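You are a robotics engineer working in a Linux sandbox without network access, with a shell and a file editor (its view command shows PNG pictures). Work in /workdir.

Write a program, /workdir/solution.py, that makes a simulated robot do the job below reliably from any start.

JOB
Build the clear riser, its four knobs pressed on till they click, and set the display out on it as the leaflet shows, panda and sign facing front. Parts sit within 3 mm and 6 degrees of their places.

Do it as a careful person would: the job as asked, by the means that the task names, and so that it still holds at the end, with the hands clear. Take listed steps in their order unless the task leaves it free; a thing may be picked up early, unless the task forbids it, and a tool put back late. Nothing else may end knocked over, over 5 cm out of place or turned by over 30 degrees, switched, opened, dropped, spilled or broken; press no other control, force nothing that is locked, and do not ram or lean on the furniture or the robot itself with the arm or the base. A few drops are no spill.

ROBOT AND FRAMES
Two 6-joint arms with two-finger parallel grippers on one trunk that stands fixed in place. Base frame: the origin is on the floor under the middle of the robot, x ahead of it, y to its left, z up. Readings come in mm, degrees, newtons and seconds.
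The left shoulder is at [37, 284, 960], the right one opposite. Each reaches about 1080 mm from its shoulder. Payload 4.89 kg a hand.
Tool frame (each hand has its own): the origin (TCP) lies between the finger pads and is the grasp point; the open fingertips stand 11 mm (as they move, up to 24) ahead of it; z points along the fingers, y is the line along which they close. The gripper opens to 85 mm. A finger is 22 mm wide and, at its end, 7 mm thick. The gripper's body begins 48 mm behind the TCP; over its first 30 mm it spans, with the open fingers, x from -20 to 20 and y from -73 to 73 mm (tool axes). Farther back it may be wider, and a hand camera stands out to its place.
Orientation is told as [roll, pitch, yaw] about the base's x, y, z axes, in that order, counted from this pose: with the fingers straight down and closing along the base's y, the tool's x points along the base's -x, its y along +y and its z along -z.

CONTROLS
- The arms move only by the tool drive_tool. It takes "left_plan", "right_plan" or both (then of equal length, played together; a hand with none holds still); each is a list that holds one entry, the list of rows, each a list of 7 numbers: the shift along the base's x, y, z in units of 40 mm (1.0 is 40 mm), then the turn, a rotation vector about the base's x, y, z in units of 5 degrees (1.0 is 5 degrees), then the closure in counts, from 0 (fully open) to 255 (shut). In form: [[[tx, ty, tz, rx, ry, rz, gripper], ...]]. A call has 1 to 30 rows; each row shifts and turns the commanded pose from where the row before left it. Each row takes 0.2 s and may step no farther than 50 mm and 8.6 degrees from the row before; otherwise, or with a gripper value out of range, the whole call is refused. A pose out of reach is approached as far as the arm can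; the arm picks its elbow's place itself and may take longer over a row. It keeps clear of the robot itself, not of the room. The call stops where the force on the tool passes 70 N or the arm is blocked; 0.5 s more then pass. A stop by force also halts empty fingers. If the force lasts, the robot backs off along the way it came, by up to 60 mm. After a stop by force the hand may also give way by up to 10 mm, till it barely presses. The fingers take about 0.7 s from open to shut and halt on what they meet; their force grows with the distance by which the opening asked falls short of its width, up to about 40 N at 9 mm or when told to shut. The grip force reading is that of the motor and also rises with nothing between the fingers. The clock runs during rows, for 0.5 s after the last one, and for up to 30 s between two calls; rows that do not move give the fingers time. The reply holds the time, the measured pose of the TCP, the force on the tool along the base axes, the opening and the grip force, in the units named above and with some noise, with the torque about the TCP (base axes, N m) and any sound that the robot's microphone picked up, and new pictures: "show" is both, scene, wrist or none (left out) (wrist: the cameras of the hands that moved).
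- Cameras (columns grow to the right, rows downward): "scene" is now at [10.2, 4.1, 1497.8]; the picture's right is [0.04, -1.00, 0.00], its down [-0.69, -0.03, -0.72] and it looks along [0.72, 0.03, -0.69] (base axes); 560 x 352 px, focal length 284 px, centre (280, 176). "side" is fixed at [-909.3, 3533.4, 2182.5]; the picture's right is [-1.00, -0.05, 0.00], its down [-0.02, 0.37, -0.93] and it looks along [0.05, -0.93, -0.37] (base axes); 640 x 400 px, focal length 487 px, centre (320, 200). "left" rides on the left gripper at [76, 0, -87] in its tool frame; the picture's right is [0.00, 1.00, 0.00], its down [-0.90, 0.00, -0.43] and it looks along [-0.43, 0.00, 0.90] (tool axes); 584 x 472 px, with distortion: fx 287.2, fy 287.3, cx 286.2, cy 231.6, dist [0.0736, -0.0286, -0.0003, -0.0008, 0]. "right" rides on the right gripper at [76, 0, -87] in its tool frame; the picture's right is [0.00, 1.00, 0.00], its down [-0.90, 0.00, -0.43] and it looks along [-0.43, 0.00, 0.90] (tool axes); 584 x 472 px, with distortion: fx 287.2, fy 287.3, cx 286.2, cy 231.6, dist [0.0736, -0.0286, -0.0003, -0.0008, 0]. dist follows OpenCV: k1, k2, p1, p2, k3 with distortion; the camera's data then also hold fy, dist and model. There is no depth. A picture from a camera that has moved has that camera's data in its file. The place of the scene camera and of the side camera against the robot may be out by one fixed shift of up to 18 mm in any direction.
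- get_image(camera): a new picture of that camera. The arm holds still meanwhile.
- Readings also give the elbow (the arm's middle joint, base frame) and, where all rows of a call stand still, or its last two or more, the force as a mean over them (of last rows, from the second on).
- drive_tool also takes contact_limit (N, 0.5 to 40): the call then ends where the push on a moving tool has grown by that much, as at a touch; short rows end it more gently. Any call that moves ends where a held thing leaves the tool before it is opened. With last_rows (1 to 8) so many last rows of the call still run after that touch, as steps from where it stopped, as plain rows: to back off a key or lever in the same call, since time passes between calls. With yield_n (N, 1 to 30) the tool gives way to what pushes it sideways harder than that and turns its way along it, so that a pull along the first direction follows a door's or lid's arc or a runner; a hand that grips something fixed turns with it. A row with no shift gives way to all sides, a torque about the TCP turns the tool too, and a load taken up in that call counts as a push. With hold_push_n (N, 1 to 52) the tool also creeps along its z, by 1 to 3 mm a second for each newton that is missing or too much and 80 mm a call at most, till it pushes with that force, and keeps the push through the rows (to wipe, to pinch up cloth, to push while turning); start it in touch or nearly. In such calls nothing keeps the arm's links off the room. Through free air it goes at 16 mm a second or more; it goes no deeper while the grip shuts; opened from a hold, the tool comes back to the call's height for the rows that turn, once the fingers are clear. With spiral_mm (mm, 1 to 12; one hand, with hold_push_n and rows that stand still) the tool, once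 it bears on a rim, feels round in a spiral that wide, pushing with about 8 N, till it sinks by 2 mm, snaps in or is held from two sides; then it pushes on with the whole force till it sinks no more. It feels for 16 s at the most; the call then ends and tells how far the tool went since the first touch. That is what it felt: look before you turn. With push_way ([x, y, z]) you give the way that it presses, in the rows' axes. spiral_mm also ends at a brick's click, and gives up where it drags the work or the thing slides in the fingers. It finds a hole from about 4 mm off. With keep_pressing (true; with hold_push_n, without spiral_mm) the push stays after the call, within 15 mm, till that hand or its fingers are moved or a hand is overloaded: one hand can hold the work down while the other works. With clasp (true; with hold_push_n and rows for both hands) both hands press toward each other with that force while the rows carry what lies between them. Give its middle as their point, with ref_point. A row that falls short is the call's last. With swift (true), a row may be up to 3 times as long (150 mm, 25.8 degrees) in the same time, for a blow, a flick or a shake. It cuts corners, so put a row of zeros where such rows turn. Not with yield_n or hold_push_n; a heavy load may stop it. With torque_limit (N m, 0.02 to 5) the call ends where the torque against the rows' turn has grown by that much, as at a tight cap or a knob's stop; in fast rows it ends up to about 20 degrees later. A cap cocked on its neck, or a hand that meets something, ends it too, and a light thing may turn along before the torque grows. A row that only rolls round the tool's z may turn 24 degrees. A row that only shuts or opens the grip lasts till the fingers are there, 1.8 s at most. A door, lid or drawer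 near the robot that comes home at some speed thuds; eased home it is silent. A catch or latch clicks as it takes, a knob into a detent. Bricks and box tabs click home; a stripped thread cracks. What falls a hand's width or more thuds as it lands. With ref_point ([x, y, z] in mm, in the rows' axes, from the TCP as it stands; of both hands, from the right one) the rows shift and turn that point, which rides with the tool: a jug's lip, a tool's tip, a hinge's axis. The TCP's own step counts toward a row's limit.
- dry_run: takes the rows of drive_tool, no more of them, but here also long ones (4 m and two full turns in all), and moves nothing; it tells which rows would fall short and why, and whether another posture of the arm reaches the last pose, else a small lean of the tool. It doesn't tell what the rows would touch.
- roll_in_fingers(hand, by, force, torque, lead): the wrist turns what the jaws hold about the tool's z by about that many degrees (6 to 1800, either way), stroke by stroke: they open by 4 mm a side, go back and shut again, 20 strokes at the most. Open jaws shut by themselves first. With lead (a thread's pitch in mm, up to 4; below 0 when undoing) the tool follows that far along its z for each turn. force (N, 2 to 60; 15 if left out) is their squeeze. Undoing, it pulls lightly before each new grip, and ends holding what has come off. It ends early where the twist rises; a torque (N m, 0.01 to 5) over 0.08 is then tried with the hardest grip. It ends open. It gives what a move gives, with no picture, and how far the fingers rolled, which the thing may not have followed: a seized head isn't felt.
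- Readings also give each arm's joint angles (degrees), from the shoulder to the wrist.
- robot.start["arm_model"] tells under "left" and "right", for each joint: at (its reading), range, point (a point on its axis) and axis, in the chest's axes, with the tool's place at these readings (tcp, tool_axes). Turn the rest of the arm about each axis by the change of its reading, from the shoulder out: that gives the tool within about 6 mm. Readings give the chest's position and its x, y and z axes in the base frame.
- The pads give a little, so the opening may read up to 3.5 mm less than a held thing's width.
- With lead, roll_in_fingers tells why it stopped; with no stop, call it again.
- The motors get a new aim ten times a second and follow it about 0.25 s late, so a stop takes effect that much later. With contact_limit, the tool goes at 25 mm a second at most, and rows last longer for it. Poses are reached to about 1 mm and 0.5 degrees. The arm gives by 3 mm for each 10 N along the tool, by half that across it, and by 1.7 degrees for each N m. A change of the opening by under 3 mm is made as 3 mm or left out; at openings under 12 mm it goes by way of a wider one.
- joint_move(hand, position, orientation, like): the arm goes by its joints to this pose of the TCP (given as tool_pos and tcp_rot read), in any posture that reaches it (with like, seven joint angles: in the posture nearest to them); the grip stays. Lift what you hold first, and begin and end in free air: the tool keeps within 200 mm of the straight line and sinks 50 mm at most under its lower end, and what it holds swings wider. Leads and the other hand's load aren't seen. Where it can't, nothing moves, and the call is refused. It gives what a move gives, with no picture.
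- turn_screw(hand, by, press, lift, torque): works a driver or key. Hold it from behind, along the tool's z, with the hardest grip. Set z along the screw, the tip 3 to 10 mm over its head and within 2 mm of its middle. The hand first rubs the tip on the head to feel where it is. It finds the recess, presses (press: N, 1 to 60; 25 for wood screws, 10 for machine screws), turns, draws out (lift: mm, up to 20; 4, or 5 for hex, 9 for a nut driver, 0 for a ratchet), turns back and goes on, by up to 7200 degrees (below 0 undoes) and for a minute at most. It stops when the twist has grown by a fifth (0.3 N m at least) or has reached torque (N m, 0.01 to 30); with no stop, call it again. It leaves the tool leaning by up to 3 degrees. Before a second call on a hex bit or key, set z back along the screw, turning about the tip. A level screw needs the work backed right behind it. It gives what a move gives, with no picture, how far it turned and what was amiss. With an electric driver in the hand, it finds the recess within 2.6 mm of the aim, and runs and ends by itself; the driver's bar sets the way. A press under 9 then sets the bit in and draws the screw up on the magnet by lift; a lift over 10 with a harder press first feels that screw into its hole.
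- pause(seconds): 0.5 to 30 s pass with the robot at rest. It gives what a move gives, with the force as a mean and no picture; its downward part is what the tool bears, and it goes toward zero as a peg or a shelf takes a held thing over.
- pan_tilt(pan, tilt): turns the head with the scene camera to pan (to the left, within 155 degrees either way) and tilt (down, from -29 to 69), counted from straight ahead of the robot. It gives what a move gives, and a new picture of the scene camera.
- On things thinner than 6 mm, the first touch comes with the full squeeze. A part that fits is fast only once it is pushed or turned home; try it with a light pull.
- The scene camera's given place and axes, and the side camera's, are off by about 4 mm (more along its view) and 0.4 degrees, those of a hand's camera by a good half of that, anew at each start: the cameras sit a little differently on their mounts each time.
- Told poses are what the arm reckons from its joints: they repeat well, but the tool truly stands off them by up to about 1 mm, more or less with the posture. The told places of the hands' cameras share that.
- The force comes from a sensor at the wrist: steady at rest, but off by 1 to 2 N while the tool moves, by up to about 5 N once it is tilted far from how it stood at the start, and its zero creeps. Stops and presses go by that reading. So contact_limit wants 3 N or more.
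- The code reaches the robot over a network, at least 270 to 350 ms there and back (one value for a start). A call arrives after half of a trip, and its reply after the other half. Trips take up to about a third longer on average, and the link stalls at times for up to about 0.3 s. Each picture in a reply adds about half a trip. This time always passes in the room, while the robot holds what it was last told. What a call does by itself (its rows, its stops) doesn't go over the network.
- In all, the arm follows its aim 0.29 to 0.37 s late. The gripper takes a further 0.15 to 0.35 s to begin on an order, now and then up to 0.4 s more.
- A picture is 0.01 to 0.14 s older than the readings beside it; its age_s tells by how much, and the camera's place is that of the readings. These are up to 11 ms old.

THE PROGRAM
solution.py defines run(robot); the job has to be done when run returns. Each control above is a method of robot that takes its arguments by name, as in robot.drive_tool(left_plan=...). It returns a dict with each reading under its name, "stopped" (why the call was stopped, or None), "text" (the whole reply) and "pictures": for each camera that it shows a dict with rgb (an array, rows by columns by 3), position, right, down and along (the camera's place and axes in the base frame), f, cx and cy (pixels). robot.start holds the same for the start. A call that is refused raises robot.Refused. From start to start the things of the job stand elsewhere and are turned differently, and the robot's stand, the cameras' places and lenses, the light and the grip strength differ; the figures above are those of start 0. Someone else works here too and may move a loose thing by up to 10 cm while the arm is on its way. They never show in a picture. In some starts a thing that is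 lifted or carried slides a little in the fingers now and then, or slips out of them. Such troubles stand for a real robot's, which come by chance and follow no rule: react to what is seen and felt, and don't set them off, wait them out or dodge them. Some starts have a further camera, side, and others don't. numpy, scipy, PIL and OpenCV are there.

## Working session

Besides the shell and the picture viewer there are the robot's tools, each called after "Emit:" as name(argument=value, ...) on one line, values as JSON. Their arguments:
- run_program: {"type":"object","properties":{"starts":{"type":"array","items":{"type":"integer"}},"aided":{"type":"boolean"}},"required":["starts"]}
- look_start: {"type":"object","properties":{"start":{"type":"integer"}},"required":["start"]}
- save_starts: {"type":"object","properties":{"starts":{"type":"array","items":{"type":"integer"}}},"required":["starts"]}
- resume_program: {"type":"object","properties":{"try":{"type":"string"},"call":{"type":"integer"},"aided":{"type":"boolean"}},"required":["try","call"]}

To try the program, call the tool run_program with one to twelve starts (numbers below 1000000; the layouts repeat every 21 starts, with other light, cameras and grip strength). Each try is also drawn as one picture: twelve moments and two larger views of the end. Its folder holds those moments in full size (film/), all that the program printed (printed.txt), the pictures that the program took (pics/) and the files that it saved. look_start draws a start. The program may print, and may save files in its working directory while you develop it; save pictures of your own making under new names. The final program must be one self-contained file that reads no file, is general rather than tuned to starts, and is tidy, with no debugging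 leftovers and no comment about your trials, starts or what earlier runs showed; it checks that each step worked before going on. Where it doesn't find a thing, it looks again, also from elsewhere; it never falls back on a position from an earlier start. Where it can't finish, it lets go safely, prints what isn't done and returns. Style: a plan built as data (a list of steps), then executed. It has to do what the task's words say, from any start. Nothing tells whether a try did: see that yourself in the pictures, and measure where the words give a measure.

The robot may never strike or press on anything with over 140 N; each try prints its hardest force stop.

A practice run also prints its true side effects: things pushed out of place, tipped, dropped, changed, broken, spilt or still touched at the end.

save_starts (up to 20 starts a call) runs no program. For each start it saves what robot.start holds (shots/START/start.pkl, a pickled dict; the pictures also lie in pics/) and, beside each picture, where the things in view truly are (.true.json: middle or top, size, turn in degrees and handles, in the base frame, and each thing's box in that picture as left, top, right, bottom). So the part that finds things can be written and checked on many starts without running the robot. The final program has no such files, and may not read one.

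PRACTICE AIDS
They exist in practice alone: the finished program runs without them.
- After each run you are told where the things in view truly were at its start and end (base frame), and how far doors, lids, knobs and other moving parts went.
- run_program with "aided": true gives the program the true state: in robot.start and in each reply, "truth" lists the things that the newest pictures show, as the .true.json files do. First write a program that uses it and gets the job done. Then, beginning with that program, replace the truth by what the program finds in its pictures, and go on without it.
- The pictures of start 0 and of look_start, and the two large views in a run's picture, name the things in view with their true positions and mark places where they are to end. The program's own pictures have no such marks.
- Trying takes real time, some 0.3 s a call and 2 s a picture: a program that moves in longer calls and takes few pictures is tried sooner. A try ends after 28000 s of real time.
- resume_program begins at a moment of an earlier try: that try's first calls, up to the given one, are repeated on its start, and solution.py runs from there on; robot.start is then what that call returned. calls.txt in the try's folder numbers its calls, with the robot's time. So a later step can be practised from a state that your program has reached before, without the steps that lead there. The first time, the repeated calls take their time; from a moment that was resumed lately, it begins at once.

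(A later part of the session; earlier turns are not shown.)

```bash
cd /workdir && wc -l src/*.py && cat src/a_geometry.py src/b_shapes.py
```

```text
  121 src/a_geometry.py
  355 src/b_shapes.py
  451 src/c_vision.py
  250 src/d_space.py
   93 src/e_hands.py
  177 src/f_scene.py
  565 src/g_job.py
 2012 total
"""Build the clear riser and set the cocoa display out on it as the leaflet shows.

The hand cameras find every part and are calibrated on the deck's printed outlines. The plinth
is drawn to where both arms reach it. Each step of PLAN then looks at its part, chooses a grasp
that is free at both ends, carries the part low, seats it by touch and looks at the result.
Lengths are in mm, angles in degrees, forces in newtons; poses are 4x4 matrices in the base frame.
"""
from contextlib import suppress
from dataclasses import dataclass, field
from functools import cache, cached_property
from itertools import compress, islice, product

import cv2
import numpy as np
from scipy.ndimage import map_coordinates
from scipy.optimize import least_squares
from scipy.spatial import ConvexHull
from scipy.spatial.transform import Rotation

TABLE = 740.0
X, Y, Z = np.eye(3)
inverse = np.linalg.inv


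class Setback(Exception):
    """An attempt went wrong in a way that another look and another try may mend."""


# ------------------------------------------------------------------------------------ geometry

def length(vectors):
    return np.linalg.norm(vectors, axis=-1)


def frame(position=(0, 0, 0), rotation=np.eye(3)):
    """Poses from positions and rotation matrices; leading axes broadcast."""
    position, rotation = np.asarray(position, float), np.asarray(rotation, float)
    poses = np.zeros(np.broadcast_shapes(position.shape[:-1], rotation.shape[:-2]) + (4, 4))
    poses[..., :3, :3], poses[..., :3, 3], poses[..., 3, 3] = rotation, position, 1
    return poses


def turned(vectors):
    """Poses that only turn, by these rotation vectors."""
    vectors = np.asarray(vectors, float)
    matrices = Rotation.from_rotvec(vectors.reshape(-1, 3), degrees=True).as_matrix()
    return frame(rotation=matrices.reshape(vectors.shape[:-1] + (3, 3)))


def about(axis, angles):
    return turned(np.multiply.outer(angles, axis))


def level(x, y, z, yaw=0):
    return frame(np.stack(np.broadcast_arrays(x, y, z), -1)) @ about(Z, yaw)


def raised(poses, height):
    return frame(np.multiply.outer(height, Z)) @ poses


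def nudged(pose, change, pivot=(0, 0, 0)):
    """The pose shifted by change[:3] and turned by change[3:] about a pivot, in its own axes."""
    return pose @ frame(np.add(pivot, change[:3])) @ turned(change[3:]) @ frame(np.negative(pivot))


def apply(poses, points):
    return np.asarray(points) @ poses[..., :3, :3].swapaxes(-1, -2) + poses[..., None, :3, 3]


def place_of(poses):
    return poses[..., :3, 3]


def yaw_of(poses):
    return np.degrees(np.arctan2(poses[..., 1, 0], poses[..., 0, 0]))


def tilt_of(poses):
    return np.degrees(np.arccos(np.clip(poses[..., 2, 2], -1, 1)))


def angle_between(first, second):
    trace = (first[..., :3, :3] * second[..., :3, :3]).sum((-1, -2))
    return np.degrees(np.arccos(np.clip((trace - 1) / 2, -1, 1)))


def close(first, second, limit):
    """Whether two poses differ by less than so many mm and as many degrees."""
    return max(length(place_of(first) - place_of(second)), angle_between(first, second)) < limit


def wrap(angles):
    return (angles + 180) % 360 - 180


def grid(*axes):
    """All combinations of the values, one array for each axis."""
    return [a.ravel() for a in np.meshgrid(*axes, indexing="ij")]


def outline(half_x, half_y, corner):
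    """The corners of a rounded rectangle."""
    arc = np.radians(np.linspace(0, 90, 7 if corner > 6 else 3))
    quarter = np.c_[half_x - corner * (1 - np.cos(arc)), half_y - corner * (1 - np.sin(arc))]
    return np.vstack([quarter, quarter[::-1] * (-1, 1), -quarter, quarter[::-1] * (1, -1)])


def spread_over(spans, spacing):
    """Where evenly spaced points fall on a chain of spans: on which span, and at what share."""
    walked = np.r_[0, np.cumsum(spans)]
    stops = np.arange(0, walked[-1], spacing)
    span = np.searchsorted(walked, stops, "right") - 1
    return span, ((stops - walked[span]) / spans[span])[:, None]


def trace(corners, spacing):
    """Evenly spaced points around a polygon."""
    sides = np.roll(corners, -1, 0) - corners
    side, share = spread_over(length(sides), spacing)
    return corners[side] + share * sides[side]

# -------------------------------------------------------------------------------------- shapes
# A thing's origin is the middle of its underside and its front is its own -y side.

@dataclass(eq=False)
class Part:
    """A convex piece of a thing. Its role is "solid", "support" (things may stand on it),
    "print" (a flat patch), "line" (a printed outline) or "clear" (solid, but not to be seen)."""
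    colour: str
    points: np.ndarray
    role: str = "solid"

    @cached_property
    def hull(self):
        return ConvexHull(self.points)

    @cached_property
    def planes(self):
        return np.unique(self.hull.equations.round(4), axis=0)

    def silhouette(self, eye):
        """The two ends of each edge that parts the facets facing the eye from the others."""
        hull = self.hull
        facing = hull.equations[:, :3] @ eye + hull.equations[:, 3] > 0
        facet, corner = np.nonzero(facing[:, None] & ~facing[hull.neighbors])
        return [self.points[hull.simplices[facet, (corner + i) % 3]] for i in (1, 2)]

    def moved(self, pose):
        return Part(self.colour, apply(pose, self.points), self.role)

    def contains(self, points):
        return (points @ self.planes[:, :3].T + self.planes[:, 3]).max(-1) < -0.05

    def crossed(self, starts, ways, first, last):
        """Whether the lines start + t * way pass through the part, for t from first to last."""
        outside = starts @ self.planes[:, :3].T + self.planes[:, 3] + 0.6
        rate = ways @ self.planes[:, :3].T + 1e-9
        crossing = -outside / rate
        enters = np.where(rate < 0, crossing, first).max(-1).clip(min=first)
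        return enters < np.where(rate > 0, crossing, last).min(-1).clip(max=last)

    def surface(self, count):
        """Points spread over the surface, and their normals."""
        if self.role == "line":
            ring = self.points[:len(self.points) // 2]
            points = trace(ring, length(ring - np.roll(ring, 1, 0)).sum() / count)
            return points, np.tile(Z, (len(points), 1))
        corners = self.points[self.hull.simplices]
        area = np.cumsum(length(np.cross(*(corners[:, 1:] - corners[:, :1]).swapaxes(0, 1))))
        facet = np.searchsorted(area, (np.arange(count) + 0.5) / count * area[-1])
        weights = np.random.default_rng(0).dirichlet((1, 1, 1), count)
        return np.einsum("nk,nkd->nd", weights, corners[facet]), self.hull.equations[facet, :3]


def slab(colour, half_x, half_y, bottom, top, at=(0, 0), corner=0.2, role="solid"):
    ring = outline(half_x, half_y, corner) + at
    return Part(colour, np.vstack([np.c_[ring, np.full(len(ring), z)] for z in (top, bottom)]), role)


def soft_box(colour, half_x, half_y, bottom, top, radius):
    """A box with all of its edges rounded."""
    insets = [(radius * (1 - np.cos(a)), radius * (1 - np.sin(a))) for a in np.radians([0, 45, 80])]
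    return Part(colour, np.vstack([
        slab(colour, half_x - side, half_y - side, bottom + end, top - end, corner=radius - side).points
        for side, end in insets]))


def lathe(colour, profile, at=(0, 0), role="solid"):
    angles = np.radians(np.arange(0, 360, 15))
    rings = [np.c_[r * np.cos(angles), r * np.sin(angles), np.full(24, z)] for r, z in profile]
    return Part(colour, np.vstack(rings) + (*at, 0), role)


def drum(colour, radius, bottom, top, at=(0, 0), role="solid"):
    return lathe(colour, [(radius, top), (radius, bottom)], at, role)


def egg(colour, centre, radii, turn=(0, 0, 0)):
    ball = lathe(colour, [(np.cos(a), np.sin(a)) for a in np.radians(np.arange(-80, 90, 20))])
    rotation = Rotation.from_euler("xyz", turn, degrees=True).as_matrix()
    return Part(colour, ball.points * radii).moved(frame(centre, rotation))


# The ways of resting, by how far the thing has tipped over and has rolled about its own axis.
RESTS = {"upright": (0, 0), "on its head": (150, 0), "upside down": (180, 0),
         **{f"lying {roll}": (90, roll) for roll in range(0, 360, 45)}}
LYING = list(RESTS)[3:]
PROPPED = 73                # the tilt of a post that lies with one end on the plinth or the rack


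@cache
def tipped(rest):
    return about(Y, RESTS[rest][0]) @ about(Z, RESTS[rest][1])


@dataclass(eq=False)
class Shape:
    """What a kind of thing looks like, and the ways in which it comes to rest on level ground,
    the one in which it is set down first. It looks the same again after a turn by `repeat`."""
    parts: list
    repeat: int = 360
    rests: tuple = ("upright",)

    @cached_property
    def points(self):
        return np.vstack([part.points for part in self.parts])

    @cached_property
    def middle(self):
        return (self.points.min(0) + self.points.max(0)) / 2

    @cached_property
    def radius(self):
        return length(self.points - self.middle).max()

    @cache
    def resting(self, rest):
        """Its pose over the origin when it rests this way: rocked till its weight lies lowest."""
        if rest == "upright":
            return frame()
        pose = about(Y, PROPPED)
        if rest != "propped":
            poses = turned(np.transpose(grid(*[np.arange(-12, 13)] * 2, 0))) @ tipped(rest)
            below = poses[:, 2, :3] @ (self.samples[0].mean(0) - self.points).T
            pose = poses[(below.max(1) + 0.03 * angle_between(poses, tipped(rest))).argmin()]
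        pose = pose @ frame(-self.middle)
        return raised(pose, -apply(pose, self.points)[:, 2].min())

    @cached_property
    def solids(self):
        return [part for part in self.parts if part.role in ("solid", "support")]

    @cached_property
    def samples(self):
        """Points on the visible surface, with their normals and the bits of their colours."""
        coloured = [part for part in self.parts if part.colour]
        total = sum(part.hull.area ** 0.5 for part in coloured)
        found = []
        for part in coloured:
            points, normals = part.surface(int(260 * part.hull.area ** 0.5 / total))
            bare = np.ones(len(points), bool)
            for other in self.parts:
                if other.role not in ("clear", "line"):
                    bare &= ~other.contains(points)
            found.append((points[bare], normals[bare], np.full(bare.sum(), bits_of(part))))
        return [np.concatenate(column) for column in zip(*found)]


POST_HOLES = [(-163, 73.5), (163, 73.5), (-163, -2.5), (163, -2.5)]
SOCKETS = {"yellow": (-125, -60), "orange": (-55, -60), "blue": (15, -60)}
SLOT = (110, -60)
MARKS = {"green tub": (-112, -3.1), "red tub": (-43, -3.1), "panda": (28.1, -3.1),
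         "dish": (103.2, -3.1)}
RACK_HOLES = [(x, 0) for x in (-72, -24, 24, 72)]
PLINTH_TOP, RACK_TOP, DECK_TOP, DISH_FLOOR, SHOULDER = 20, 18, 5, 4, 98


def plinth_shape():
    flat = dict(bottom=PLINTH_TOP - 0.1, top=PLINTH_TOP + 0.1, role="print")
    parts = [slab("wood", 189.8, 94.7, 0, PLINTH_TOP, role="support"),
             slab("brass", 44.8, 8, PLINTH_TOP, PLINTH_TOP + 12, SLOT)]
    parts += [drum("", 3.9, at=at, **flat) for at in POST_HOLES]
    for colour, (x, y) in SOCKETS.items():
        parts += [drum(colour, 19.6, at=(x, y), **flat),
                  slab(colour, 22, 6.8, at=(x, y - 28.1), **flat)]
    return Shape(parts)


def deck_shape():
    line = dict(bottom=DECK_TOP - 0.5, top=DECK_TOP - 0.4, role="line")
    return Shape([slab("line", 30.3, 24.3, at=MARKS["green tub"], corner=4, **line),
                  slab("line", 30.3, 24.3, at=MARKS["red tub"], corner=4, **line),
                  drum("line", 27.4, at=MARKS["panda"], **line),
                  slab("line", 29.3, 51.3, at=MARKS["dish"], corner=4, **line),
                  slab("", 180, 57.5, 0, DECK_TOP, role="clear"),
                  slab("", 148, 2, DECK_TOP, 30, (0, 55.5), role="clear")])


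def tin_shape(colour):
    return Shape([drum(colour, 17.6, 0, 49.5), drum(colour, 18.3, 49.5, 61.5),
                  drum("label", 17.8, 19, 40, role="print")], 15, ("upright", "lying 0"))


def tub_shape(colour):
    return Shape([soft_box(colour, 27.4, 21.3, 0, 84, 3.4), soft_box(colour, 29, 23, 76.6, 88, 3.9),
                  slab("label", 20.1, 21.5, 15.6, 60.8, role="print")],
                 180, ("upright", "lying 0", "lying 90"))


def dish_shape():
    walls = [slab("", 1.5, 48, 0, 20, (x, 0), role="clear") for x in (-26.3, 26.3)]
    walls += [slab("", 25, 1.5, 0, 20, (0, y), role="clear") for y in (-49.3, 49.3)]
    return Shape([slab("rim", 26.5, 49.4, 19.7, 19.8, corner=11, role="line"), *walls,
                  slab("paper glare", 20, 43, 0, DISH_FLOOR - 1, corner=8, role="floor")],
                 180, ("upright", "upside down", "lying 0"))


def panda_shape():
    parts = [drum("lawn", 26.3, 0, 5.5), egg("paper glare", (0, 2.9, 26.4), (20.3, 18, 21.7)),
             egg("paper glare", (0, -0.2, 58.9), (18.7, 16.4, 16.4))]
    for side in (-1, 1):
        parts += [egg("black", (side * 13.1, 0.6, 73.2), (5.6, 2.7, 5.8)),
                  egg("black", (side * 6.3, -13, 59.5), (4.5, 3, 5)),
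                  egg("black", (side * 15.1, -6.2, 36.8), (5.8, 12.6, 6), (21.5, 0, -19.5 * side)),
                  egg("black", (side * 12.4, -14.7, 15.5), (8.2, 10.6, 6.9))]
    return Shape(parts, rests=("upright", *LYING))


def leaflet_shape():
    parts = [slab("paper label", 211, 1.5, 1, 70, role="print"), slab("", 212, 1, 0, 304)]
    return Shape([part.moved(about(X, -29.5)) for part in parts])


SHAPES = {
    "plinth": plinth_shape(),
    "deck": deck_shape(),
    "leaflet": leaflet_shape(),
    "rack": Shape([slab("wood", 95, 25, 0, RACK_TOP, role="support")], repeat=180),
    "holder": Shape([slab("wood", 45, 22, 0, 6), slab("wood", 45, 8, 6, 18)], repeat=180),
    "post": Shape([drum("gleam", 3.6, 0, 13), drum("gleam", 7.5, 13, SHOULDER),
                   drum("gleam", 7.5, SHOULDER - 0.1, SHOULDER + 0.1, role="print"),
                   lathe("gleam", [(3.8, SHOULDER), (3.8, 112), (2.6, 113.3)])], 15,
                  ("lying 0", "propped")),
    "sign": Shape([slab("purple", 40, 2, 0, 60)], rests=("lying 270", "lying 90", "upright", "lying 0")),
    "knob": Shape([lathe("brass", [(10, 0), (9.9, 13.5), (9, 16.3), (5.5, 18)]),
                   drum("black", 4, -0.1, 0.1, role="print")],
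                  15, ("upright", "lying 0", "upside down")),
    "dish": dish_shape(),
    "panda": panda_shape(),
    "truffle": Shape([lathe("foil", [(10.6, 0), (10.8, 7), (10.6, 11), (9.3, 14.5), (6.3, 17.3),
                                     (2.5, 19.5)]), drum("foil", 10.6, -0.1, 0.1, role="print")],
                     15, ("upright", "lying 0", "on its head")),
    **{f"{colour} tin": tin_shape(colour) for colour in SOCKETS},
    **{f"{colour} tub": tub_shape(colour) for colour in ("green", "red")},
}
PORTABLE = set(SHAPES) - {"plinth", "deck", "leaflet", "rack", "holder"}
SIGN_IN_HOLDER = frame((0, 0, 6))
SHAPES["sign in holder"] = Shape(
    [SHAPES["sign"].parts[0].moved(SIGN_IN_HOLDER), *SHAPES["holder"].parts], repeat=180)


class Thing:
    """Something on the table. It moves along with the thing that it is `on`, and its `rim` tells
    how deep it sits in a hole of that thing, or over a peg."""

    def __init__(self, kind, pose, on=None, rim=0, lost=False):
        self.kind, self.on, self.rim, self.lost = kind, on, rim, lost
        self.pose, self.misses = pose, 0
        self.measured = False       # whether its yaw is known better than one picture tells it
        self.seats = []             # where it was last bound for, and where it was taken from

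    @property
    def pose(self):
        return self.on.pose @ self.local if self.on else self.local

    @pose.setter
    def pose(self, pose):
        self.local = inverse(self.on.pose) @ pose if self.on else pose

    @property
    def seat(self):
        return Seat(self.on, self.local, self.rim)

    def lose(self):
        self.lost, self.seats = True, [self.seat]

    def attach(self, base):
        pose, self.on = self.pose, base
        self.pose = pose

    @property
    def shape(self):
        return SHAPES[self.kind]

    @property
    def centre(self):
        return apply(self.pose, [self.shape.middle])[0]

    @property
    def rest(self):
        up = self.pose[2]
        return max(RESTS, key=lambda rest: tipped(rest)[2] @ up)

    @property
    def lies(self):
        return 0 < RESTS[self.rest][0] < 180

    @property
    def shows_yaw(self):
        return self.shape.repeat > 15 or self.lies

    @property
    def loose(self):
        return self.kind in PORTABLE and self.on is None

    @property
    def stack(self):
        """The bodies that can shift on their own, from the table up to the one it belongs to."""
        return (self.on.stack if self.on else []) + ([] if self.rim else [self])

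    def rides_on(self, other):
        return self is other or (self.on is not None and self.on.rides_on(other))


@dataclass
class Seat:
    """A place for a thing, in the frame of the thing under it or, without one, on the table."""
    base: Thing
    place: np.ndarray
    rim: float = 0

    @property
    def pose(self):
        return self.base.pose @ self.place if self.base else self.place

    def holds(self, thing):
        """Whether the thing sits here, well within what the job allows."""
        miss, repeat = inverse(self.pose) @ thing.pose, thing.shape.repeat
        turn = abs((yaw_of(miss) + repeat / 2) % repeat - repeat / 2) * thing.shows_yaw
        near = length(place_of(miss)) < (3 if thing.kind == "deck" or thing.misses > 1 else 2)
        return thing.on is self.base and near and max(turn, tilt_of(miss)) < 4

    def receive(self, thing):
        thing.on, thing.local, thing.rim, thing.measured = self.base, self.place, self.rim, False


# --------------------------------------------------------------------------------- the gripper

OPEN = 85.3


def fingertip(opening):
    """How far the fingertips stand ahead of the TCP; they swing forward as they close."""
    return np.sqrt(57.5 ** 2 - (opening / 2 - 5.5) ** 2) - 33


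def finger_parts(opening):
    """Pad, back and knuckle of both fingers in the tool frame, from rows of
    (half width, inner y, outer y, z)."""
    y, tip = opening / 2, fingertip(opening)
    pad = [(11, y, y + 7.3, tip), (11, y, y + 7.3, tip - 37.5)]
    back = [(8, y + 7, y + 11, tip - 6), (8, y + 7, y + 12.7, tip - 8),
            (11, y + 7, y + 14, tip - 37.5)]
    knuckle = [(13.5, y + 3, y + 14, tip - 37.5), (19.5, y + 2, y + 31, tip - 49),
               (19.5, 8, 62 + y / 4, -75)]
    return [Part("", np.array([(sx * half, sy * edge, z) for half, *edges, z in rows
                               for edge in edges for sx in (-1, 1)]))
            for rows in (pad, back, knuckle) for sy in (-1, 1)]


PALM = slab("", 22, 30, -80, -49)
WRIST = [drum("", 42, -150, -80), slab("", 30, 26, -125, -72, (72, 0)),
         slab("", 12, 26, -120, -68, (-48, 0))]
FOREARM = drum("", 62, -300, -150)
```

```bash
cd /workdir && cat src/c_vision.py
```

```text
# -------------------------------------------------------------------------------------- vision

# Ranges of hue, saturation and value, in a picture balanced so that the table is (1, 1, 1).
COLOURS = {
    "table": ((-60, 300), (0, 0.14), (0.4, 1.7)),
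    "wood": ((22, 37), (0.33, 0.8), (0.25, 1.9)),
    "yellow": ((38, 58), (0.4, 1), (0.5, 9)),
    "orange": ((9, 27), (0.55, 1), (0.5, 9)),
    "blue": ((205, 238), (0.28, 1), (0.25, 9)),
    "green": ((140, 200), (0.14, 1), (0.08, 0.9)),
    "red": ((-14, 12), (0.4, 1), (0.15, 1.4)),
    "foil": ((105, 153), (0.55, 1), (0.1, 9)),
    "lawn": ((58, 110), (0.3, 1), (0.12, 1.3)),
    "purple": ((-75, 20), (0.13, 0.6), (0.15, 1.1)),
    "brass": ((34, 60), (0.45, 1), (0.15, 9)),
    "rim": ((18, 42), (0.25, 1), (0.5, 9)),
    "paper": ((25, 70), (0.055, 0.32), (0.5, 9)),
    "label": ((25, 60), (0.15, 0.62), (0.4, 9)),
    "glare": ((-60, 300), (0, 0.2), (1.5, 9)),
    "black": ((-60, 300), (0, 1), (0, 0.4)),
    "gleam": ((-60, 300), (0, 0.4), (0.8, 9)),
    "line": ((-60, 300), (0, 0.5), (0.5, 9)),
}
BITS = {name: 1 << i for i, name in enumerate(COLOURS)}
HIDDEN = 1 << len(COLOURS)


def bits_of(part):
    return sum(BITS[name] for name in part.colour.split())


def square(size):
    return np.ones((size, size), np.uint8)


def backdrop(image, size):
    """The image without its bright streaks and specks that are narrower than so many pixels."""
    return cv2.morphologyEx(image, cv2.MORPH_OPEN, square(size))


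@dataclass
class Lens:
    """Corrections to a hand camera: shift (3), turn (3), focal length in percent; table colour."""
    error: np.ndarray = field(default_factory=lambda: np.zeros(7))
    grey: np.ndarray = None


class View:
    """One picture of a hand camera, with the pose of the tool that took it."""

    def __init__(self, picture, lens, tool, opening):
        self.picture, self.lens, self.tool, self.opening = picture, lens, tool, opening
        self.rgb = cv2.GaussianBlur(picture["rgb"].astype(np.float32), (0, 0), 0.7)
        self.size = np.array(self.rgb.shape[1::-1])
        left, _, right = np.linalg.svd([picture[axis] for axis in ("right", "down", "along")])
        self.told = frame(picture["position"], (left @ right).T)
        self.correct()

    def correct(self):
        self.camera = nudged(self.told, self.lens.error[:6])
        self.eye = place_of(self.camera)

    def project(self, points):
        """Pixel positions of points; those behind the camera land far outside the picture."""
        picture, local = self.picture, (points - self.eye) @ self.camera[:3, :3]
        x, y = (local[..., i] / np.maximum(local[..., 2], 1) for i in (0, 1))
        k1, k2, p1, p2, k3 = picture["dist"]
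        r = np.minimum(x * x + y * y, 2)
        gain, zoom = 1 + r * (k1 + r * (k2 + r * k3)), 1 + self.lens.error[6] / 100
        u = (x * gain + 2 * p1 * x * y + p2 * (r + 2 * x * x)) * picture["f"] * zoom
        v = (y * gain + 2 * p2 * x * y + p1 * (r + 2 * y * y)) * picture["fy"] * zoom
        return np.stack([u + picture["cx"] - 0.5, v + picture["cy"] - 0.5], -1)

    def lookup(self, image, pixels):
        """The nearest pixels' values; what lies outside gets the value of the border."""
        index = np.clip(pixels + 0.5, 0, self.size - 1).astype(np.int32)
        return image[index[..., 1], index[..., 0]]

    def cover(self, mask, pose, part):
        points = apply(pose, part.points)
        points = points[(points - self.eye) @ self.camera[:3, 2] > 10]
        if len(points):
            corners = self.project(points).round().astype(np.int32)
            cv2.fillConvexPoly(mask, cv2.convexHull(corners), 1)

    @cached_property
    def own_hand(self):
        mask = np.zeros(self.rgb.shape[:2], np.uint8)
        mask[[0, -1]] = mask[:, [0, -1]] = 1
        for part in finger_parts(self.opening) + [PALM]:
            self.cover(mask, self.tool, part)
        return mask

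    def hidden(self, others=(), thing=None):
        """The pixels that show the hand, or other things that may hide the thing or pass for it."""
        mask = self.own_hand.copy()
        for other in others:
            hides = {"solid": True, "print": True, "line": other.rides_on(thing),
                     "support": thing and thing.shape.radius > 90 and not thing.rides_on(other)}
            for part in other.shape.parts:
                if hides.get(part.role):
                    self.cover(mask, other.pose, part)
        return cv2.dilate(mask, square(5)) > 0

    def behind(self, other, thing):
        """Whether a small thing stands wholly beyond another one."""
        far, near = (length(apply(item.pose, item.shape.points)[:, :2] - self.eye[:2])
                     for item in (other, thing))
        return other.kind in PORTABLE and far.min() > near.max()

    @cached_property
    def colours(self):
        """For each pixel, the bits of all the colours that it might be."""
        balanced = (self.rgb / self.lens.grey).astype(np.float32)
        hue, saturation, value = cv2.split(cv2.cvtColor(balanced, cv2.COLOR_RGB2HSV))
        grey = balanced.mean(-1)
        also = {"line": grey > 1.1 * backdrop(grey, 7) + 0.02,
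                "gleam": grey > 1.3 * backdrop(grey, 13),
                "rim": saturation > backdrop(saturation, 13) + 0.17}
        bits = np.zeros(hue.shape, np.int32)
        for name, (hues, saturations, values) in COLOURS.items():
            match = ((hue - hues[0]) % 360 <= hues[1] - hues[0]) & also.get(name, True)
            match &= (saturation >= saturations[0]) & (saturation <= saturations[1])
            match &= (value >= values[0]) & (value <= values[1])
            if name in also:
                match = cv2.dilate(match.astype(np.uint8), square(9 if name == "gleam" else 3)) > 0
            bits[match] |= BITS[name]
        return bits


def table_grid(spacing):
    """Points on the part of the table plane that the arms reach."""
    x, y = np.meshgrid(np.arange(520, 1160, spacing), np.arange(-700, 780, spacing), indexing="ij")
    return np.stack([x, y, np.full(x.shape, TABLE)], -1)


def balance(views):
    """The colour of the table, which fills most of these views of one camera."""
    points = table_grid(10)[10:-12, 30:-30].reshape(-1, 3)
    seen = np.vstack([view.lookup(view.rgb, pixels)[~view.lookup(view.hidden(), pixels)]
                      for view in views for pixels in [view.project(points)]])
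    grey = np.median(seen[seen.min(1) > 0.7 * seen.max(1)], axis=0)
    for _ in range(3):
        grey = np.median(seen[(seen / grey).min(1) > 0.88 * (seen / grey).max(1)], axis=0)
    return grey


def table_outline(views):
    """The four corners of the stretch of table top that the views show."""
    points = table_grid(3)
    votes = sum(np.where(view.lookup(view.colours, pixels) & BITS["table"], 1, -1)
                * ~view.lookup(view.hidden(), pixels)
                for view in views for pixels in [view.project(points)])
    bare = backdrop((votes > 0).astype(np.uint8), 7)
    _, labels, stats, _ = cv2.connectedComponentsWithStats(bare)
    top = points[labels == 1 + stats[1:, cv2.CC_STAT_AREA].argmax()]
    return cv2.boxPoints(cv2.minAreaRect(top[:, :2].astype(np.float32)))


def sky():
    """Directions spread evenly over the upper half of a sphere."""
    height, angle = (np.arange(130) + 0.5) / 130, np.arange(130) * np.pi * (3 - 5 ** 0.5)
    return np.c_[np.c_[np.cos(angle), np.sin(angle)] * np.sqrt(1 - height ** 2)[:, None], height]


SKY = sky()


@cache
def template(shape, rest):
    """The shape resting on level ground: its pose, sample points on its surface and on rings
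    around it, their colours, which are on the surface, and their weights from each direction."""
    pose = shape.resting(rest)
    points, normals, bits = shape.samples
    body = apply(pose, shape.points)
    corners = body[ConvexHull(body[:, :2]).vertices] * (1, 1, 0)
    ring = trace(corners, length(corners - np.roll(corners, 1, 0)).sum() / 40)
    outward = np.cross(np.roll(ring, -1, 0) - np.roll(ring, 1, 0), Z)
    ring += outward / length(outward)[:, None] * (5 + shape.radius / 25)
    ring = np.vstack([ring, ring + min(body[:, 2].max(), 90) * Z]) if shape.solids else ring[:0]
    ways = SKY @ pose[:3, :3]
    weights, ring_weights = (ways @ normals.T).clip(min=0), np.ones((len(ways), len(ring)))
    for part in shape.solids:
        weights *= ~part.crossed(points, ways[:, None], 0, 1e3)
        ring_weights *= ~part.crossed(apply(inverse(pose), ring), ways[:, None], -1e3, 1e3)
    return (pose, np.vstack([apply(pose, points), ring]),
            np.r_[bits, np.full(len(ring), bits_of(shape.parts[0]))],
            np.arange(len(points) + len(ring)) < len(points), np.c_[weights, ring_weights])


class Matcher:
    """Tells how well the colours in some views agree with a shape at rest on given spots.

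    The surface has to show its colours, and the rings around it other ones."""

    def __init__(self, thing, views, others, rest):
        self.shape, self.views = thing.shape, views
        self.rest, *self.samples, self.weights = template(thing.shape, rest)
        self.images = [np.where(view.hidden(others, thing), HIDDEN, view.colours) for view in views]

    def tally(self, poses, stride=1):
        """Summed over the views: how much is in sight and how much of that disagrees,
        each for the surface and for the rings."""
        points, bits, surface = (column[::stride] for column in self.samples)
        world = apply(poses, points).astype(np.float32)
        middle = apply(poses, [points.mean(0)])[..., 0, :]
        groups = np.c_[surface, ~surface] / len(points)
        sight, wrong = np.zeros((2,) + poses.shape[:-2] + (2,))
        for view, image in zip(self.views, self.images):
            way = np.einsum("...i,...ij->...j", view.eye - middle, poses[..., :3, :3])
            found = view.lookup(image, view.project(world))
            weight = self.weights[:, ::stride][(way @ SKY.T).argmax(-1)] * (found != HIDDEN)
            sight += weight @ groups
            wrong += (weight * ((found & bits > 0) != surface)) @ groups
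        return sight, wrong

    def score(self, poses, stride=1):
        sight, wrong = self.tally(poses, stride)
        return 0.6 * sight[..., 0] - wrong[..., 0] - wrong[..., 1]

    def likeness(self, pose, least=0.01):
        """The share of the surface that agrees, less what the rings speak against it;
        0 if too little is in sight."""
        sight, wrong = self.tally(pose)
        return 1 - (wrong[0] + wrong[1]) / sight[0] if sight[0] > least else 0

    def climb(self, pose, step, turn):
        """The best pose nearby on the same level."""
        while step > 0.4:
            dx, dy, yaw = grid([0, -step, step], [0, -step, step], np.unique([0, -turn, turn]))
            poses = np.vstack([pose[None], pose @ level(dx, dy, 0, yaw)])
            best = self.score(poses).round(9).argmax()
            pose = poses[best]
            if best == 0:
                step, turn = step / 2, turn / 2
        return pose

    def search(self, spots, allowed, step):
        """The best pose, at any yaw, on a grid of spots; None if the colour is nowhere."""
        main = self.shape.parts[0]
        height = apply(self.rest, main.points)[:, 2].mean()
        hits = sum(view.lookup(image, view.project(spots + height * Z)) & bits_of(main) > 0
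                   for view, image in zip(self.views, self.images))
        hits = cv2.GaussianBlur(hits * allowed * 1.0, (0, 0), self.shape.radius / step / 2.5)
        likely = allowed & (hits > 0.15 * hits.max())
        spots = spots[likely][np.argsort(-hits[likely])[:2000]]
        if len(spots) == 0:
            return None
        repeat = self.shape.repeat if abs(self.rest[2, 2]) > 0.99 else 360
        turn = min(np.degrees(step / self.shape.radius) * 1.5, 20) if repeat > 15 else 0
        poses = frame(spots)[:, None] @ about(Z, np.arange(0, repeat, turn or repeat))
        poses = poses.reshape(-1, 4, 4)
        for stride, keep in ((13, 4000), (3, 300), (1, 4)):
            scores = np.concatenate([self.score(poses[i:i + 5000], stride)
                                     for i in range(0, len(poses), 5000)])
            poses = poses[np.argsort(-scores)[:keep]]
        return max((self.climb(pose, step / 2, turn / 2) for pose in poses), key=self.score)


def contour(view, things):
    """Points on the outlines of the things as the view sees them, the outlines' normals in the
    picture, and which of the points are on printed lines."""
    found = []
    for thing in things:
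        eye = apply(inverse(thing.pose), [view.eye])[0]
        for part in thing.shape.parts:
            if part.role in ("clear", "floor"):
                continue
            first, second = part.silhouette(eye)
            ray = (first + second) / 2 - eye
            spans = view.picture["f"] * length(np.cross(second - first, ray)) / length(ray) ** 2
            edge, share = spread_over(spans, np.clip(spans.sum() / 150, 2.5, 8))
            way = (second - first)[edge]
            points = first[edge] + share * way
            found.append((apply(thing.pose, points),
                          apply(thing.pose, points + way / length(way)[:, None]),
                          np.full(len(points), part.role == "line")))
    points, onward, is_line = (np.concatenate(column) for column in zip(*found))
    seen = np.ones(len(points), bool)
    for thing in things:
        local = apply(inverse(thing.pose), np.vstack([view.eye, points]))
        for solid in thing.shape.solids:
            seen &= ~solid.crossed(local[0], local[1:] - local[0], 0, 1)
    way = view.project(onward[seen]) - view.project(points[seen])
    return points[seen], way[:, ::-1] * (1, -1) / (length(way)[:, None] + 1e-9), is_line[seen]


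def edges(view, things, hidden, reach):
    """Outline points of the things, the pixels of the edges found near them, and their normals."""
    points, across, is_line = contour(view, things)
    pixels = view.project(points)
    offsets = np.arange(-reach - 4, reach + 4.01, 0.25)
    probes = (pixels[:, None] + offsets[:, None] * across[:, None]).astype(np.float32)
    profile = cv2.remap(view.rgb, probes[..., 0], probes[..., 1], cv2.INTER_CUBIC)

    def at(shift):
        return profile[:, 16 + shift:len(offsets) - 16 + shift]

    ridge = np.minimum(length(at(0) - at(-14)), length(at(0) - at(14)))
    ridge *= at(0)[..., 0] > at(-14)[..., 0] / 2 + at(14)[..., 0] / 2
    strength = np.where(is_line[:, None], ridge, length(at(3) - at(-3)))
    sharp = np.where(is_line[:, None], length(2 * at(0) - at(-9) - at(9)), strength)
    rows, last = np.arange(len(points)), strength.shape[1] - 3
    peak = (strength * (1 - 0.3 * (offsets[16:-16] / reach) ** 2)).argmax(1).clip(2, last)
    for _ in range(4):
        peak = (peak + np.argmax([sharp[rows, peak + i] for i in (-1, 0, 1)], 0) - 1).clip(2, last)
    low, middle, high = (sharp[rows, peak + i] for i in (-2, 0, 2))
    bend = np.minimum(low - 2 * middle + high, -1e-6)
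    shift = offsets[16:-16][peak] + np.clip(0.25 * (low - high) / bend, -0.3, 0.3)
    found = pixels + shift[:, None] * across
    good = (strength[rows, peak] > 6) & (abs(shift) < reach - 0.6)
    good &= ~view.lookup(hidden, pixels) & ~view.lookup(hidden, found)
    return points[good], found[good], across[good]


def misfit(view, points, found, across):
    return ((view.project(points) - found) * across).sum(-1)


def refine(things, views, others, spread, reaches=(5, 3, 2, 2)):
    """Move the first thing, which bears the rest, so that all outlines meet the edges in the views.

    `spread` tells how far it may be off along and about the base's axes; 0 holds that motion
    fixed. Returns how many outline points then lie on an edge, and what share that is of those
    in sight."""
    spread = np.array(spread, float)
    free = spread > 0
    masks = [view.hidden([other for other in others if not view.behind(other, things[0])], things[0])
             for view in views]
    start, middle = things[0].pose, things[0].centre

    def motion(values):
        change = np.zeros(6)
        change[free] = values * spread[free]
        return nudged(frame(), change, middle)

    values = np.zeros(free.sum())
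    for reach in reaches:
        sightings = [edges(view, things, mask, reach) for view, mask in zip(views, masks)]
        undo = inverse(motion(values))

        def residuals(trial):
            moved = motion(trial) @ undo
            return np.concatenate([misfit(view, apply(moved, points), *rest)
                                   for view, (points, *rest) in zip(views, sightings)])

        values = least_squares(lambda trial: np.r_[residuals(trial), trial * reach / 4], values,
                               loss="cauchy", f_scale=reach / 4, max_nfev=12).x
        things[0].pose = motion(values) @ start
    agreeing = (abs(residuals(values)) < 0.8).sum()
    in_sight = sum((~view.lookup(mask, view.project(contour(view, things)[0]))).sum()
                   for view, mask in zip(views, masks))
    return agreeing, agreeing / max(in_sight, 1)


def best_fit(thing, starts, views, others, least=0.5, spread=(3, 3, 4, 3, 3, 3)):
    """Refine a thing from several starts; it takes the best pose if that fits well enough."""
    expected, fits = thing.pose, []
    for thing.pose in starts:
        fits.append((*refine([thing], views, others, spread, (8, 5, 3, 2)), thing.pose))
    _, share, pose = max(fits, key=lambda fit: fit[0])
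    thing.pose = pose if share > least else expected
    return share > least


def read_sign(sign, view):
    """Of the four poses in which the sign has the same outline, take the one that its lettering
    tells: the headline is at the top of its front, and its foot and its back are plain."""
    def lettered(low, high):
        x, z = grid(np.arange(-25, 25), np.arange(low, high))
        pixels = view.project(apply(sign.pose, np.c_[x, np.full(len(x), -2), z]))
        dark, light = np.percentile(view.lookup(view.rgb, pixels)[:, 1], (25, 92))
        return light > 1.5 * dark

    if apply(inverse(sign.pose), [view.eye])[0, 1] > 0:
        sign.pose = sign.pose @ about(Z, 180)
    if not lettered(44, 53):
        turn = (0, 180, 0) if lettered(30, 40) else (0, 0, 180)
        sign.pose = nudged(sign.pose, [0, 0, 0, *turn], sign.shape.middle)


def read_post(post, views, others):
    """Fit a lying post by its gleam, for it mirrors the table and its outline hardly shows. Its
    peg is the end that gleams farther beyond the shoulder. Tells whether it is a post at all."""
    sights = [np.float32(~view.hidden(others, post)) for view in views]
    shades = [np.log(view.rgb.mean(-1) + 8) for view in views]
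    gleams = [cv2.GaussianBlur((shade - backdrop(shade, 25) - 0.3) * sight, (0, 0), 2)
              for shade, sight in zip(shades, sights)]

    def seen(images, poses, points):
        pixels = [view.project(apply(poses, points)).T[::-1] for view in views]
        return np.array([map_coordinates(*pair, order=1).T for pair in zip(images, pixels)])

    def shine(poses, along=np.linspace(-53, 53, 23), most=np.inf):
        line = np.c_[np.where(abs(along) < 42, -3.7, -1.8), 0 * along, along]
        return seen(gleams, poses, line).clip(max=most).mean((0, 2))

    def steps(poses, radius, along):
        angles, out = np.radians(np.arange(-45, 46, 10)), 0.8 * np.sign(along) * Z
        arc = np.c_[-radius * np.cos(angles), radius * np.sin(angles), 0 * angles + along]
        fall = seen(shades, poses, arc - out) - seen(shades, poses, arc + out)
        return fall * seen(sights, poses, arc)

    # These poses lie in the middle of its barrel, with z along it and -x upward.
    middle = frame(55.5 * Z)
    pose, propped = post.pose @ middle, True
    for count, step in ((7, 2), (2, 0.7)):
        span = np.arange(-count, count + 1) * step
        side, turn, up, tilt = grid(span, span, *[1.5 * span if propped else 0] * 2)
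        poses = pose @ level(-up, side, 0) @ turned(np.c_[turn, tilt, 0 * up])
        best = (shine(poses) - 0.003 * (abs(up) + abs(tilt))).argmax()
        pose, propped = poses[best], up[best] or tilt[best]
    poses = pose @ level(0, 0, np.arange(-30, 30, 0.1))
    inside, beyond = np.r_[-54:-44, 45:55], np.r_[-63:-57, 58:64]
    best = (shine(poses, inside, 0.1) - shine(poses, beyond, 0.1)).argmax()
    poses = poses[max(best - 50, 0):best + 50]
    tips = sum(steps(poses, 3.6, end).clip(min=0).mean((0, 2)) for end in (-55.5, 55.5))
    shoulders = sum(abs(steps(poses, 7.5, end)).mean((0, 2)) for end in (-42.5, 42.5))
    shoulders *= abs(np.arange(len(poses)) - tips.argmax()) < 18
    pose = poses[shoulders.argmax()] @ about(X, 180 * (tips.argmax() < shoulders.argmax()))
    post.pose = pose @ inverse(middle)
    return min(tips.max(), shoulders.max()) > 0.12 and shine(pose[None])[0] > 0.1


def calibrate(deck, views, others):
    """Fit the errors of one camera, and the deck's pose, to the deck's outlines in its views.
    Returns how many points of the outlines then lie on an edge."""
    start, lens = deck.pose, views[0].lens
    spread = np.array([30, 30, 10, 2, 2, 2, 0.3, 0.3, 0.3, 0.7])
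    values = np.r_[0, 0, 0, lens.error] / spread

    def adopt(trial):
        (x, y, yaw), lens.error = np.split(trial * spread, [3])
        deck.pose = start @ level(x, y, 0, yaw)
        for view in views:
            view.correct()

    for reach in (9, 6, 4, 2.5, 2):
        sightings = [edges(view, [deck], view.hidden(others), reach) for view in views]
        undo = inverse(deck.pose)

        def residuals(trial):
            adopt(trial)
            return np.concatenate([misfit(view, apply(deck.pose @ undo, points), *rest)
                                   for view, (points, *rest) in zip(views, sightings)]
                                  + [trial * reach / 8] * 8)

        values = least_squares(residuals, values, loss="cauchy", f_scale=reach / 5, max_nfev=25).x
        adopt(values)
    return (abs(residuals(values)) < 0.5).sum()
```

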